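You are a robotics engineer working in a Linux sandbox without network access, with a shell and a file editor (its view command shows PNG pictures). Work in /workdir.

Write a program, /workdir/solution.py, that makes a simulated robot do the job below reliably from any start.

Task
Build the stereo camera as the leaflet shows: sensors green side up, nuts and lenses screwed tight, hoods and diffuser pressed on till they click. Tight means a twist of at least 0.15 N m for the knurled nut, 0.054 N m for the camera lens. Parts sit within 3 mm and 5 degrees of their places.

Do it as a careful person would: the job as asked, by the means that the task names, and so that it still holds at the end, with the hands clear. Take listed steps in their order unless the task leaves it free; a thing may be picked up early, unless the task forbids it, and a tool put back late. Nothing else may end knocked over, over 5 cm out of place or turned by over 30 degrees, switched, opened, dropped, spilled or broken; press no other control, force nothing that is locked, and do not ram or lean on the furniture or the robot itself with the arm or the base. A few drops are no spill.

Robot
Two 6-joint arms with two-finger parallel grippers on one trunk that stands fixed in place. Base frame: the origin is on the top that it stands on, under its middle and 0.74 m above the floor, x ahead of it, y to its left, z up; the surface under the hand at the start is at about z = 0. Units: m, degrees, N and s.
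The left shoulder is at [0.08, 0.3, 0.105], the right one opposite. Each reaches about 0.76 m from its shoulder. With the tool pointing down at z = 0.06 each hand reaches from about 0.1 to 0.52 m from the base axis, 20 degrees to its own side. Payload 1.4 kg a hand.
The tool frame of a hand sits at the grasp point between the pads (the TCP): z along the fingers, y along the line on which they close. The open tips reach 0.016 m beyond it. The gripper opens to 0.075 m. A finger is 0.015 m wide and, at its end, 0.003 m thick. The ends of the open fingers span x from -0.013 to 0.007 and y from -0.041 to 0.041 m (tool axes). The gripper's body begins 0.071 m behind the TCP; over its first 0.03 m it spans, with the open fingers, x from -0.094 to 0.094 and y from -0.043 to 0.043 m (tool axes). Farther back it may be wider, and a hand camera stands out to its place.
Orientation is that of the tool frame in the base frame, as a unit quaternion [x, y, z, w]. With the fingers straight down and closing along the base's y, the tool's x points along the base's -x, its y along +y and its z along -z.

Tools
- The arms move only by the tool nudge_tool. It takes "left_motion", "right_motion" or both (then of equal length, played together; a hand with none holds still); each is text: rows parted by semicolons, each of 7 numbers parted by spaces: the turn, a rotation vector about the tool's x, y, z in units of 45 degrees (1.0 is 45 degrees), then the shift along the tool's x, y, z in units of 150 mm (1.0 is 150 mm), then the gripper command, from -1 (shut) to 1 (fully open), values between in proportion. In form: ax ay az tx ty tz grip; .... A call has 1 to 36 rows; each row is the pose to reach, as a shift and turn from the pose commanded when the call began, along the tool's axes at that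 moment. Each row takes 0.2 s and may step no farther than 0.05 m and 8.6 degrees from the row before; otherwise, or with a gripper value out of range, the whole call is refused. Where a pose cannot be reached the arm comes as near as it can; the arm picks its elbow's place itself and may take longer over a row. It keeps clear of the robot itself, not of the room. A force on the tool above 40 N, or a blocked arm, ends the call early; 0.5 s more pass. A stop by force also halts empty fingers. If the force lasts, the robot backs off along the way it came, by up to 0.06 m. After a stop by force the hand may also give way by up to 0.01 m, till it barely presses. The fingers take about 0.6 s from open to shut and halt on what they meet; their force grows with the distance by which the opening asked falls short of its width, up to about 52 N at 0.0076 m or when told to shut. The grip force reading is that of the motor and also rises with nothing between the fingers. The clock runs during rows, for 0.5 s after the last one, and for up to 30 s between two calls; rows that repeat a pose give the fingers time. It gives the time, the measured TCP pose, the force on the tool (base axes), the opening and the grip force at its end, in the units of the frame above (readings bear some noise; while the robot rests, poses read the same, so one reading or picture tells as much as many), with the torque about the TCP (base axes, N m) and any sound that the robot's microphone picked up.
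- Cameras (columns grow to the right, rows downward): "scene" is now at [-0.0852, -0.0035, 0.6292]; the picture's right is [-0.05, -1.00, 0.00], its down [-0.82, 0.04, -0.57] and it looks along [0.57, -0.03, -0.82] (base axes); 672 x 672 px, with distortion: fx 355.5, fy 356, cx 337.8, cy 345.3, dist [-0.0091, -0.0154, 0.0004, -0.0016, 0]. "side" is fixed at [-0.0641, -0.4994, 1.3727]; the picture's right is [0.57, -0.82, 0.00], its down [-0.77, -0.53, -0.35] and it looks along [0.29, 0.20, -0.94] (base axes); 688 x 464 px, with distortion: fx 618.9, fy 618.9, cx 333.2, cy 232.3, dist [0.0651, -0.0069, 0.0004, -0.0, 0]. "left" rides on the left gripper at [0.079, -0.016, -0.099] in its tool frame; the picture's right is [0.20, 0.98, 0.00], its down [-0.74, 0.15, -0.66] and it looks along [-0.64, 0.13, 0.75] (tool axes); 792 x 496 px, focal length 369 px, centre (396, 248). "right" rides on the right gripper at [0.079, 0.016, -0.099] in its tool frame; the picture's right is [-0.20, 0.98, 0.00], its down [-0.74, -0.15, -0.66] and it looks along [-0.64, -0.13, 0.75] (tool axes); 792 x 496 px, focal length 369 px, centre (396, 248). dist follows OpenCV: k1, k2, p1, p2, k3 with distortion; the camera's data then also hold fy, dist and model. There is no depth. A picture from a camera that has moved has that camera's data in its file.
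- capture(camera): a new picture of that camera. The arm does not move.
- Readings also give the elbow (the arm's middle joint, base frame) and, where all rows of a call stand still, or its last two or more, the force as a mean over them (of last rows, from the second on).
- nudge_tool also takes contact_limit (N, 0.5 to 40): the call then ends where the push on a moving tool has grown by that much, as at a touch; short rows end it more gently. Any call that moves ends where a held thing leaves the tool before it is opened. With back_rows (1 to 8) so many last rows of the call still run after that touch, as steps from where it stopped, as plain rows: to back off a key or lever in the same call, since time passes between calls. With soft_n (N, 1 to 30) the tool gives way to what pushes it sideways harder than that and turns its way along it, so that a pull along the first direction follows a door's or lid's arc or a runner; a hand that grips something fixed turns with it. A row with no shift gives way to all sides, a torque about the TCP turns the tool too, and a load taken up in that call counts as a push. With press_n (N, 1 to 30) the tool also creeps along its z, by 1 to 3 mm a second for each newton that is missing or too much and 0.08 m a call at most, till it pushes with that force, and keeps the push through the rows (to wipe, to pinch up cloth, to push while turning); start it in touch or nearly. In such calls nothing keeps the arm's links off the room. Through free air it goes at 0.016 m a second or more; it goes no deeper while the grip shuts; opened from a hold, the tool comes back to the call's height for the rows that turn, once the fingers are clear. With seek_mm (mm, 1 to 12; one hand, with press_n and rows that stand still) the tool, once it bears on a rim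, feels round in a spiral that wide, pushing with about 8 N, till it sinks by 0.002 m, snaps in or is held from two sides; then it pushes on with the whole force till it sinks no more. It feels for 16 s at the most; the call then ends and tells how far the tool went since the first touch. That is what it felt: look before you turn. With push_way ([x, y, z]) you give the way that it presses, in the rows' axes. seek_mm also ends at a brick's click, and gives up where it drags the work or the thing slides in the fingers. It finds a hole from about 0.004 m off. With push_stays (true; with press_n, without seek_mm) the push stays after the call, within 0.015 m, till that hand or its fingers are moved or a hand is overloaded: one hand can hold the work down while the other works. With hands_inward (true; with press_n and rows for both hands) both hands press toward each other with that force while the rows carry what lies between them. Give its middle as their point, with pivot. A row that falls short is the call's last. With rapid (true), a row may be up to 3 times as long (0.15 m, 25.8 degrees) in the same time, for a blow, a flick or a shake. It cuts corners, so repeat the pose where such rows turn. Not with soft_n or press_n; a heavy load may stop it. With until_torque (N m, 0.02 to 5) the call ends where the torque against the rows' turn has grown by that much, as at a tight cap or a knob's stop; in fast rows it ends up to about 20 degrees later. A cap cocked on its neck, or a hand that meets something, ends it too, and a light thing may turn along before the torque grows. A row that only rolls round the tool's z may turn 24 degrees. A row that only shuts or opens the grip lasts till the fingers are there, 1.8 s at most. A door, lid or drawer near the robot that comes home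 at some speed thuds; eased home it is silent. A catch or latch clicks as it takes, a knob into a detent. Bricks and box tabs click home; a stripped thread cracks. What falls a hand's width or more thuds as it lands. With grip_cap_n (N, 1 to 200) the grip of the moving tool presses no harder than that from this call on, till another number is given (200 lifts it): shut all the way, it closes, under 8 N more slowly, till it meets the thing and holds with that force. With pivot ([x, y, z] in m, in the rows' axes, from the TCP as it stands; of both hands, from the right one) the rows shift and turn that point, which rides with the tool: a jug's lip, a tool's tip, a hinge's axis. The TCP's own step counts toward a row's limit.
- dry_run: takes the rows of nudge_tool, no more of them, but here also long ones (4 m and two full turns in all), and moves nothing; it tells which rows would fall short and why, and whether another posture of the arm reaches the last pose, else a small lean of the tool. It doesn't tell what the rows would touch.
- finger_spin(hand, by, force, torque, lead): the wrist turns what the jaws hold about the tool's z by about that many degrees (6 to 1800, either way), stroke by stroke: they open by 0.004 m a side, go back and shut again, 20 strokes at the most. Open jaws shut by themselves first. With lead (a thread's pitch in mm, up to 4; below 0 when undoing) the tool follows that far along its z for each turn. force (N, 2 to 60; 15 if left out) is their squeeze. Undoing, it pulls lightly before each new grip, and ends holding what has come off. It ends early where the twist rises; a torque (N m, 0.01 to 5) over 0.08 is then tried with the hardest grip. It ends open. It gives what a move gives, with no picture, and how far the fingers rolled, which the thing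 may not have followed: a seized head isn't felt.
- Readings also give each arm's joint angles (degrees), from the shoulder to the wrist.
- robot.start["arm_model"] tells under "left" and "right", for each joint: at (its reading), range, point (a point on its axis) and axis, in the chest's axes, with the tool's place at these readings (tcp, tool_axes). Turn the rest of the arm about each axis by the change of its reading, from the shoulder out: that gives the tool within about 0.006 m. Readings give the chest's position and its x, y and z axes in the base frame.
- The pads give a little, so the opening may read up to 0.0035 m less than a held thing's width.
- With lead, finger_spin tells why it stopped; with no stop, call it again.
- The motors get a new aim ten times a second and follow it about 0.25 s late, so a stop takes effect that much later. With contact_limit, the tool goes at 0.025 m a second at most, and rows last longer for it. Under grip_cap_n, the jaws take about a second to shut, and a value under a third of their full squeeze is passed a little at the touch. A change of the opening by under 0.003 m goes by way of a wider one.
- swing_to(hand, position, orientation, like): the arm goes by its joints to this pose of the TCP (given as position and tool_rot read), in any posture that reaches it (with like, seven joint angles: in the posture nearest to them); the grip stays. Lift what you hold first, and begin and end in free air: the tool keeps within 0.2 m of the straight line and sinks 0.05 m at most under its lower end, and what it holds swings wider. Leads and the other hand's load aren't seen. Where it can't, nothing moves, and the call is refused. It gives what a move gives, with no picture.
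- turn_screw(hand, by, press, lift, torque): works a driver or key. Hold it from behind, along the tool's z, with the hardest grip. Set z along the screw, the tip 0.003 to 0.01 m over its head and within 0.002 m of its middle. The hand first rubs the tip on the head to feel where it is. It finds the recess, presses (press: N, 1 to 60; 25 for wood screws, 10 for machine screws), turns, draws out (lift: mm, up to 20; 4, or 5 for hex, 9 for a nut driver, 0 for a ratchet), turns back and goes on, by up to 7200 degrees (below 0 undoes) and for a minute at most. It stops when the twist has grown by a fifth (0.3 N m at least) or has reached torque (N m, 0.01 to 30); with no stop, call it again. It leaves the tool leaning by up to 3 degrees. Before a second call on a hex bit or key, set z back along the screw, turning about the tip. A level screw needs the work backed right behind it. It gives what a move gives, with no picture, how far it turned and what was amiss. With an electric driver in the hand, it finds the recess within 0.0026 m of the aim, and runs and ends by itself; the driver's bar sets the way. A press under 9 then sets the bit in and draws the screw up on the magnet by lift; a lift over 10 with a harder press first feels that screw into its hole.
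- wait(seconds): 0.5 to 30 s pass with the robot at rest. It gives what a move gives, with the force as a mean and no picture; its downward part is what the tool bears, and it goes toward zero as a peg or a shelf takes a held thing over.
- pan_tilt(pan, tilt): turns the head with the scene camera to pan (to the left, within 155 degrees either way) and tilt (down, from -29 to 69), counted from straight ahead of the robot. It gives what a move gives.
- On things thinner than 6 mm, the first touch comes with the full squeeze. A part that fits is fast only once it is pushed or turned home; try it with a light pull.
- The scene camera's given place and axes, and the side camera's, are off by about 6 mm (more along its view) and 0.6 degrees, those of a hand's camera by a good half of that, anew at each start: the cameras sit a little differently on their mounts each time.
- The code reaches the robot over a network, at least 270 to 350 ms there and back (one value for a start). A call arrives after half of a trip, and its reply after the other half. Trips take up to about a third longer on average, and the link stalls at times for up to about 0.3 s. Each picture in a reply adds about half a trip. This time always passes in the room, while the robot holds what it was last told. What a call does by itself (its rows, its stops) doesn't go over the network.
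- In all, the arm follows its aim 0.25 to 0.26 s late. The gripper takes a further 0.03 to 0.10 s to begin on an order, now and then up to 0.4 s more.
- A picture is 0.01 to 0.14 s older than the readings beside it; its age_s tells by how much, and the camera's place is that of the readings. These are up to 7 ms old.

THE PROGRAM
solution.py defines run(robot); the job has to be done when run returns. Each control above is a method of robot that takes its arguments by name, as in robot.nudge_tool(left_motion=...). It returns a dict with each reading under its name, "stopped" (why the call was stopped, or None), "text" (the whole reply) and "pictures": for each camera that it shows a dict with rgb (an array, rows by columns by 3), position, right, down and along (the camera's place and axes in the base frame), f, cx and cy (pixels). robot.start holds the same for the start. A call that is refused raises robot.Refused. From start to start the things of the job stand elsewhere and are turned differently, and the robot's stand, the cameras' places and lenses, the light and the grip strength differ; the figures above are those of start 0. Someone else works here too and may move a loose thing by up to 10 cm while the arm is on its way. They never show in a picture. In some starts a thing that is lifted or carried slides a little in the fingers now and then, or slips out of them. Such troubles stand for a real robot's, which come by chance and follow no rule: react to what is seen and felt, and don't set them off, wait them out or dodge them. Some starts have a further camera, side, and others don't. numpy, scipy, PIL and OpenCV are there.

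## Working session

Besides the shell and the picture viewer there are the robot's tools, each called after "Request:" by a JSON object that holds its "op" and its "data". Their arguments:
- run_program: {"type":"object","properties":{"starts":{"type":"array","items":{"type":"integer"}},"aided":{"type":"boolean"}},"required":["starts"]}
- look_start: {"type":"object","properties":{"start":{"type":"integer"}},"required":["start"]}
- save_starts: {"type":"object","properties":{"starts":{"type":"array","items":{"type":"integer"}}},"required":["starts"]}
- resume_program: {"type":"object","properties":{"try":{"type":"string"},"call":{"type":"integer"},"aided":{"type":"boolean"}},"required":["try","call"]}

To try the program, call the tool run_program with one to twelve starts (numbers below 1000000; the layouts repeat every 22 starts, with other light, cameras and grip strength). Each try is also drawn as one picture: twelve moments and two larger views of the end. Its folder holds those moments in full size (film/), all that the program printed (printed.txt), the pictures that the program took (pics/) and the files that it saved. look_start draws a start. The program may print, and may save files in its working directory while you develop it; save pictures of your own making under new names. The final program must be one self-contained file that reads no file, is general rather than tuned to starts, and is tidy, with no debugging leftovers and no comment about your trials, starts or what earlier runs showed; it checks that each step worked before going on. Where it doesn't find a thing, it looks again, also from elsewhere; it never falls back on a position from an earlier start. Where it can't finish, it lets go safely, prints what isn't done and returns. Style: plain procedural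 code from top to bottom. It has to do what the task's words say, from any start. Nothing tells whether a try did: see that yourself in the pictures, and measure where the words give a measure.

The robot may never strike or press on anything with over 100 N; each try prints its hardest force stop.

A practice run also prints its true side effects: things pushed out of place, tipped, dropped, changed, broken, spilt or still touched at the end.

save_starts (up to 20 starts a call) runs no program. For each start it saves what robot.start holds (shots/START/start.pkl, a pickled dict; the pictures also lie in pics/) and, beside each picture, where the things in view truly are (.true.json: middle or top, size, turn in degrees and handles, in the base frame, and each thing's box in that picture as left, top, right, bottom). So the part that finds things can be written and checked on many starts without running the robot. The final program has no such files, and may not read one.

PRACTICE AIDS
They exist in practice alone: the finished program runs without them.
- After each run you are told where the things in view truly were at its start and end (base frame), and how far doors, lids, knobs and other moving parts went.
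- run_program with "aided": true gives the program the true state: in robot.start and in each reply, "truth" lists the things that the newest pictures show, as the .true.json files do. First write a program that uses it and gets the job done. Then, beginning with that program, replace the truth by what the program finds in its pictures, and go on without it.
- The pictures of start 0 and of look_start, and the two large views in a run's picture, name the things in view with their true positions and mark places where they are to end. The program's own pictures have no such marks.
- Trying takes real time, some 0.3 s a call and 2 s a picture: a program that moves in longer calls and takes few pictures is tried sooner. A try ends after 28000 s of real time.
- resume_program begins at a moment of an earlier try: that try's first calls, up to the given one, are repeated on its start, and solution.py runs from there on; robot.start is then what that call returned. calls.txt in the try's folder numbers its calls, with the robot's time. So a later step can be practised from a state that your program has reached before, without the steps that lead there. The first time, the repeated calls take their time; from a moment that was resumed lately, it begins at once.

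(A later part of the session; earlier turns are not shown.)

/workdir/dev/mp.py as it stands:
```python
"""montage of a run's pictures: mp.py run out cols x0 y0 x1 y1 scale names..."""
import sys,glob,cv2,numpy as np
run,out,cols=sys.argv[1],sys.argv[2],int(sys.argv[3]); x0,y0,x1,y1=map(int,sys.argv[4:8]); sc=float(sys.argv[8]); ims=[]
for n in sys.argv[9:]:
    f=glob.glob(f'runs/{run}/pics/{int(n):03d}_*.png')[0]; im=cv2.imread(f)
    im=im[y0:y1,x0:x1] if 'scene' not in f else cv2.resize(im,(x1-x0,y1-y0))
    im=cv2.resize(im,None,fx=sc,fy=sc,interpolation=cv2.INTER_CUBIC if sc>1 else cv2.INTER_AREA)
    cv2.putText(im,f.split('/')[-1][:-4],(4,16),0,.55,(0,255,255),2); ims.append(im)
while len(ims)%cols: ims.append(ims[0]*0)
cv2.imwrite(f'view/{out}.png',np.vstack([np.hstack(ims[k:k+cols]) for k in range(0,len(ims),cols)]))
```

View /workdir/view/end065.png

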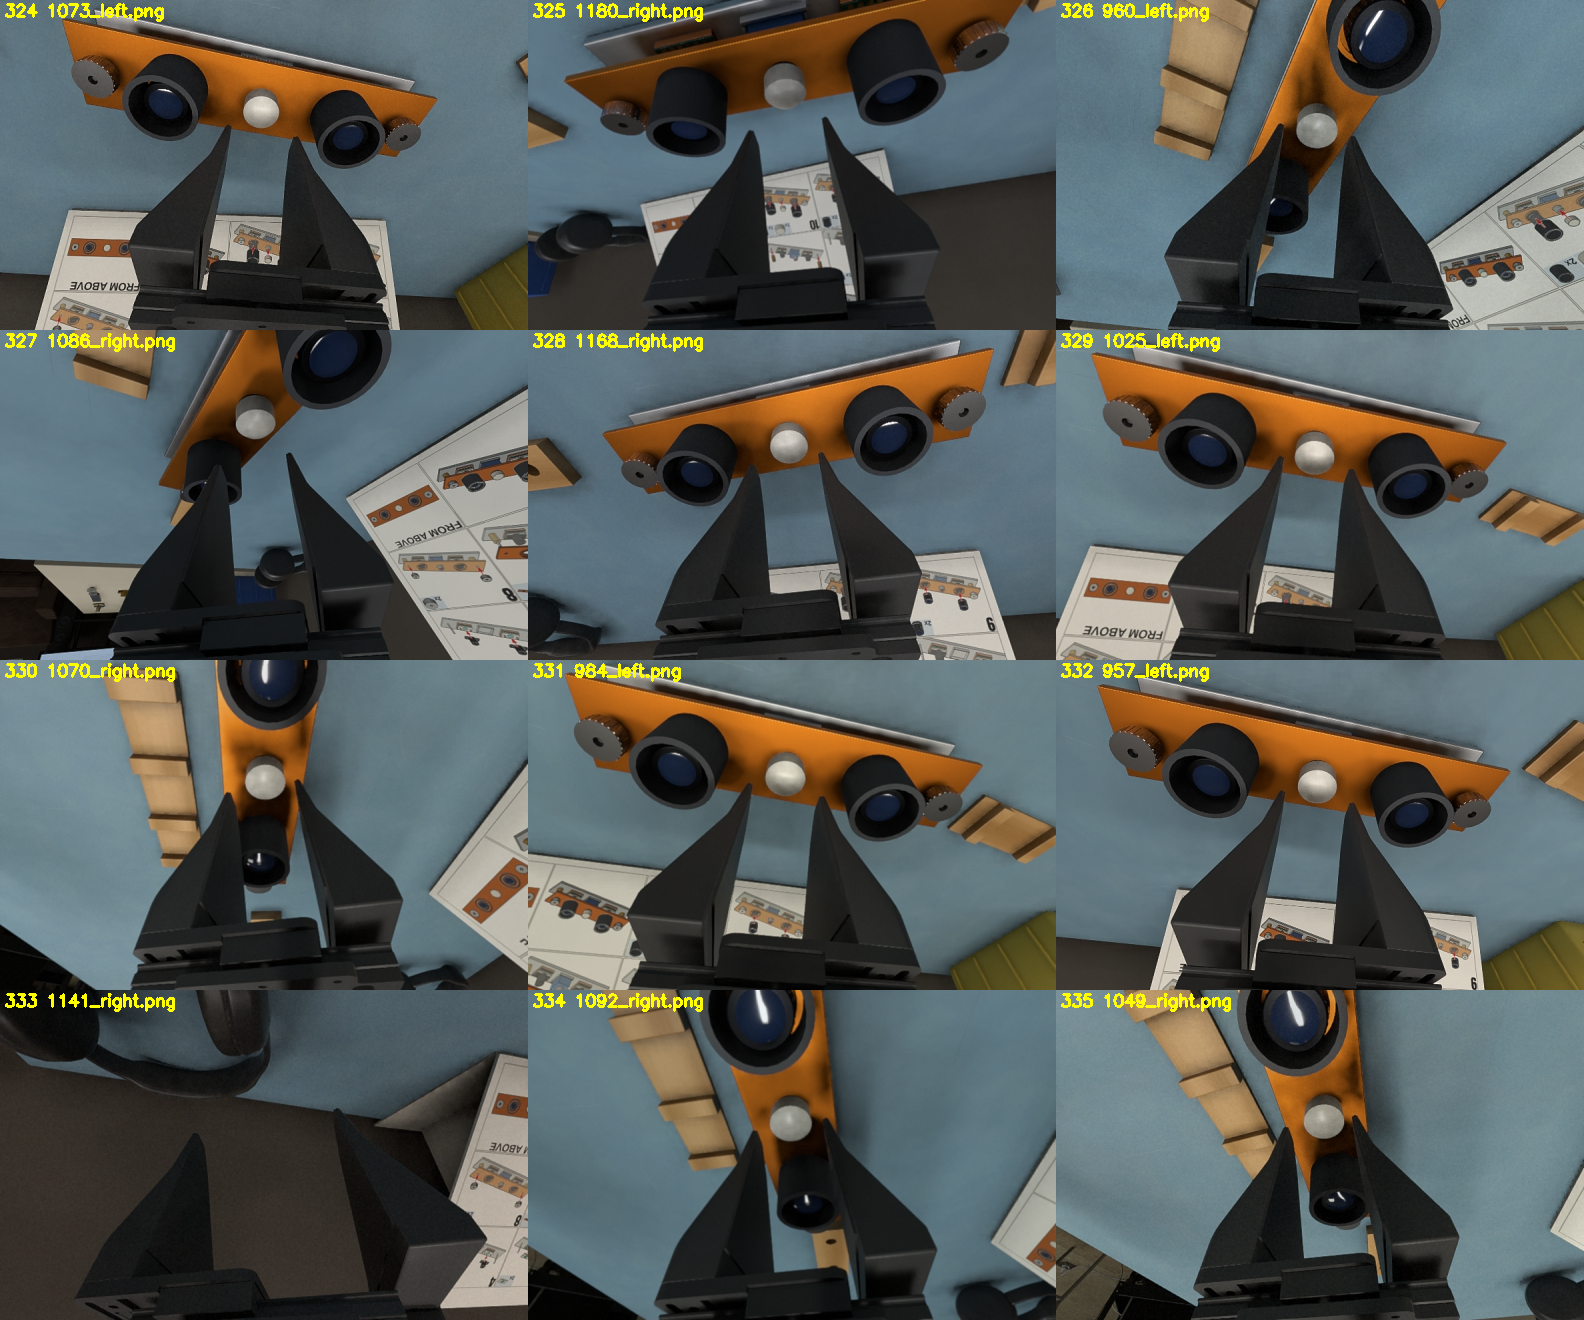

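View /workdir/view/end065s.png

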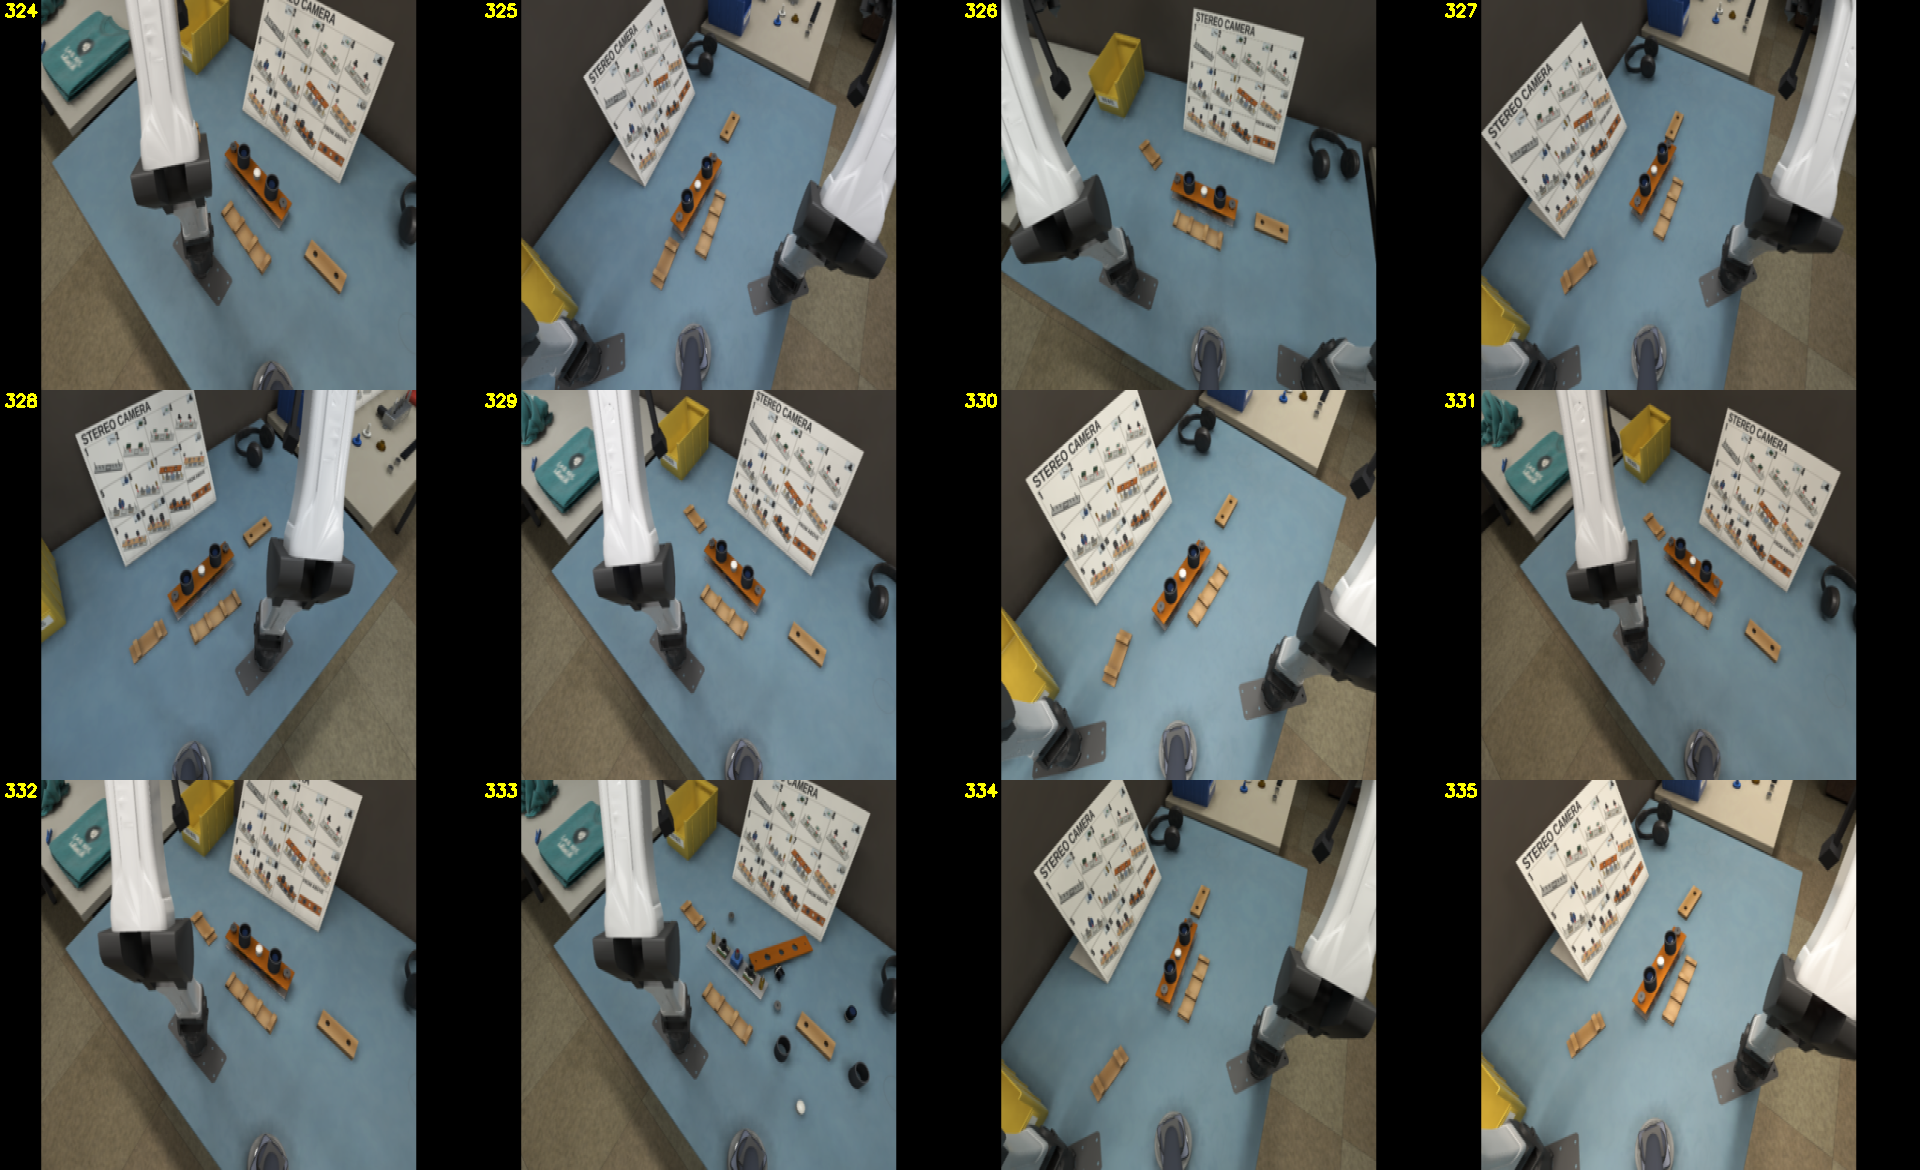

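```bash
cd /workdir; python dev/mp.py 065_start333 f333 4 0 0 792 496 0.55 442 490 493 499 513 523 529 539 543 546 549 552 569 574 590 594; sed -n 425,500p runs/065_start333/calls.txt | awk '{printf "%s:%s:%s ", $1,$2,$4}'
```

```text
425:716.2:nudge_tool 426:718.3:nudge_tool 427:720.3:nudge_tool 428:722.4:nudge_tool 429:724.5:nudge_tool 430:726.6:nudge_tool 431:728.7:nudge_tool 432:730.7:nudge_tool 433:732.8:nudge_tool 434:749.9:nudge_tool 435:751.0:swing_to 436:752.8:nudge_tool 437:753.1:dry_run 438:755.3:nudge_tool 439:756.7:nudge_tool 440:757.9:swing_to 441:759.3:nudge_tool 442:759.7:dry_run 443:761.0:nudge_tool 444:761.3:capture 445:763.0:dry_run 446:767.6:nudge_tool 447:768.0:capture 448:769.5:dry_run 449:772.4:nudge_tool 450:772.7:capture 451:774.3:dry_run 452:779.0:nudge_tool 453:779.3:capture 454:782.6:dry_run 455:788.8:nudge_tool 456:790.8:pan_tilt 457:791.2:capture 458:793.3:pan_tilt 459:793.7:capture 460:796.4:pan_tilt 461:796.7:capture 462:802.2:nudge_tool 463:802.6:dry_run 464:806.5:nudge_tool 465:808.7:nudge_tool 466:809.1:capture 467:811.8:nudge_tool 468:813.3:nudge_tool 469:814.7:nudge_tool 470:816.2:nudge_tool 471:822.6:nudge_tool 472:824.8:nudge_tool 473:826.4:nudge_tool 474:826.8:dry_run 475:828.4:nudge_tool 476:828.8:capture 477:834.9:nudge_tool 478:835.3:dry_run 479:836.9:nudge_tool 480:839.6:nudge_tool 481:839.9:capture 482:841.8:nudge_tool 483:843.3:nudge_tool 484:844.8:nudge_tool 485:852.9:nudge_tool 486:854.6:nudge_tool 487:856.7:nudge_tool 488:858.4:nudge_tool 489:858.7:dry_run 490:860.2:nudge_tool 491:860.5:capture 492:863.1:nudge_tool 493:863.5:dry_run 494:865.0:nudge_tool 495:865.3:capture 496:866.7:dry_run 497:871.5:nudge_tool 498:871.9:capture 499:873.6:dry_run 500:877.0:nudge_tool 
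```

View /workdir/view/f333.png

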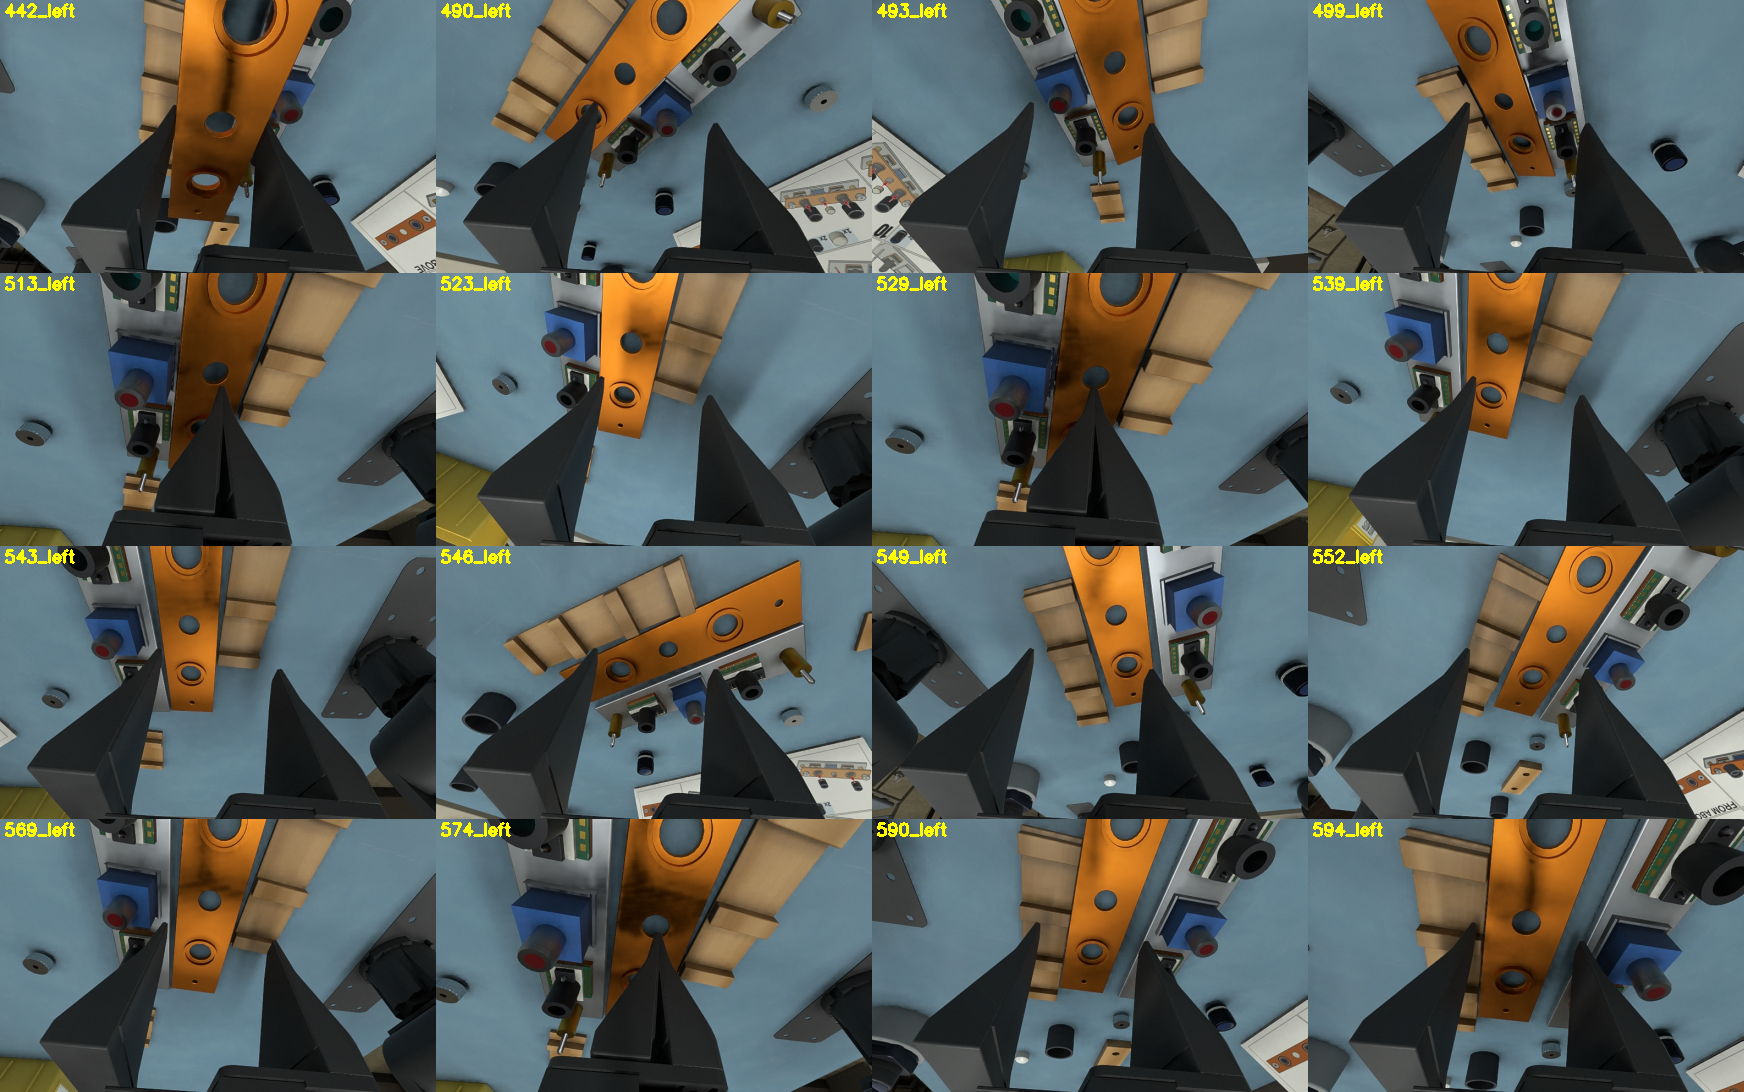

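```bash
cd /workdir; python dev/mp.py 065_start333 g333 3 0 0 792 496 0.62 594 603 609 611 617 622; sed -n 575,625p runs/065_start333/calls.txt | awk '{printf "%s:%s:%s ", $1,$2,$4}'; cat runs/065_start333/printed.txt | head -5; grep -n "did not shut on the" -B16 -A3 solution.py
```

```text
575:1023.0:dry_run 576:1028.2:nudge_tool 577:1028.5:capture 578:1030.8:nudge_tool 579:1031.2:dry_run 580:1035.3:nudge_tool 581:1035.6:capture 582:1038.5:nudge_tool 583:1038.9:dry_run 584:1041.1:nudge_tool 585:1041.5:capture 586:1042.9:dry_run 587:1048.6:nudge_tool 588:1050.7:pan_tilt 589:1051.0:capture 590:1053.2:pan_tilt 591:1053.5:capture 592:1055.7:pan_tilt 593:1056.0:capture 594:1059.4:pan_tilt 595:1059.7:capture 596:1061.9:pan_tilt 597:1062.2:capture 598:1065.6:dry_run 599:1069.9:nudge_tool 600:1073.1:pan_tilt 601:1073.4:capture 602:1074.8:dry_run 603:1079.0:nudge_tool 604:1080.1:swing_to 605:1080.5:dry_run 606:1084.7:nudge_tool 607:1087.3:pan_tilt 608:1087.7:capture 609:1088.8:dry_run 610:1093.1:nudge_tool 611:1093.8:dry_run 612:1097.9:nudge_tool 613:1098.3:capture 614:1100.0:dry_run 615:1106.6:nudge_tool 616:1106.9:capture 617:1110.5:dry_run 618:1115.5:nudge_tool 619:1115.9:capture 620:1116.9:dry_run 621:1120.8:nudge_tool 622:1121.2:capture 623:1122.1:dry_run 624:1129.4:nudge_tool 625:1129.9:dry_run Setback with the front plate: the front plate stuck on its way in
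Setback with the front plate: the part left the fingers
Setback with the front plate: no front plate was where it seemed to be
Setback with the front plate: the fingers did not shut on the front plate as they should
Setback with the front plate: no front plate was found
2031-def take_up(world, arm, load, thing, T):
2032-    """Grips a thing that lies at T as load tells, and lifts it. For a thin one, the fingertips touch down."""
2033-    kind, (grip, middle, clear) = load.kind, way_to(T, load)
2034-    grip = raised(grip, -2.3 * (kind.height < 5))
2035-    follow(world, arm, [clear], step=6)
2036-    settle(world, arm, clear, within=1.5)
2037-    follow(world, arm, [middle, grip @ pose(z=-4)], step=6)
2038-    follow(world, arm, [grip], step=1.5)
2039-    settle(world, arm, grip, within=1.0)
2040-    set_opening(world, arm, 0, grip_cap_n=200)
2041-    view, support = look(world, arm), 0
2042-    if abs(arm.opening - load.width + 1.5) < 3.5:
2043-        sigma = part_sigma(kind, 2, (5 if astray(thing) else 0.7) * DEG)
2044-        T, support, _ = fit_shape(view, kind.shape, T, sigma, search=6)
2045-    if support < 0.45:
2046-        set_opening(world, arm, max(arm.opening, load.width) + ROOM)
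2047:        raise Setback(f"the fingers did not shut on the {kind.name} as they should")
2048-    arm.load = Record(kind=kind, width=load.width, pose=inverse(view.tool) @ T, support=support, upside_down=False)
2049-    forget(world, [thing] + [other for other in known(world, kind) if apart(other.spot.pose, T)[0] < 15])
2050-    np.minimum(world.heights, kind.rest, out=world.heights, where=widened(heights_of([(kind.shape, T)]), 6) > 0)
```

View /workdir/view/g333.png

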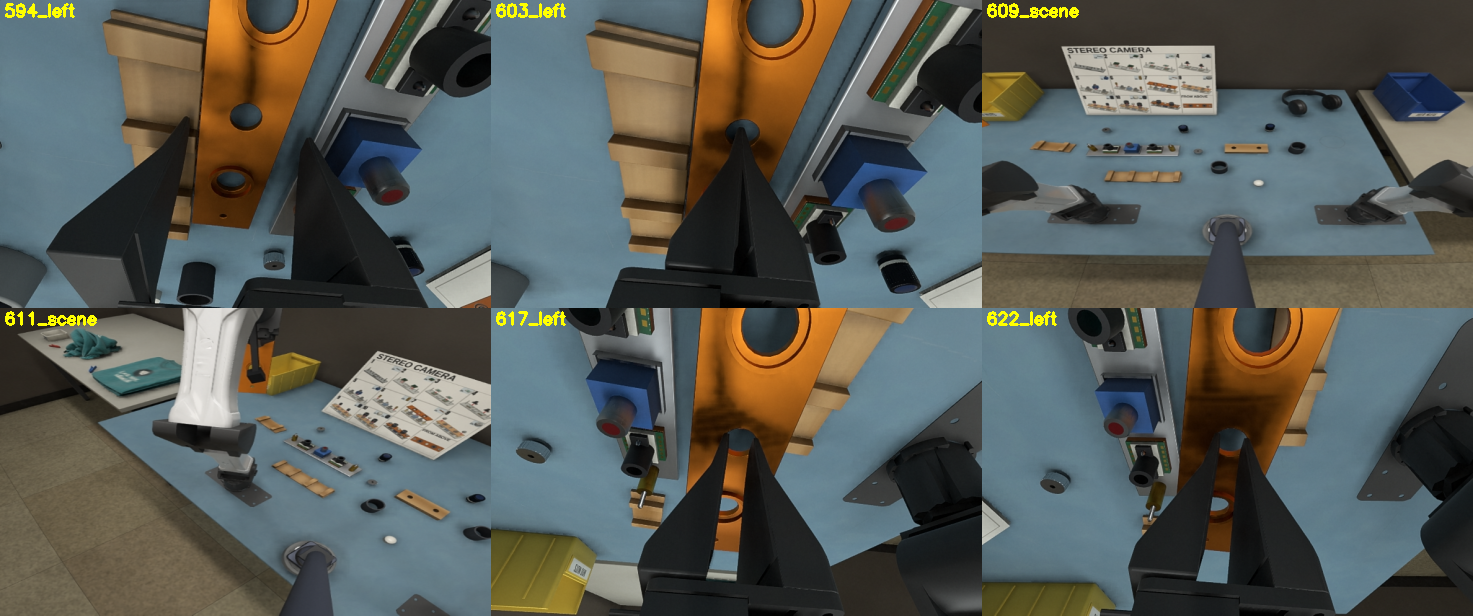

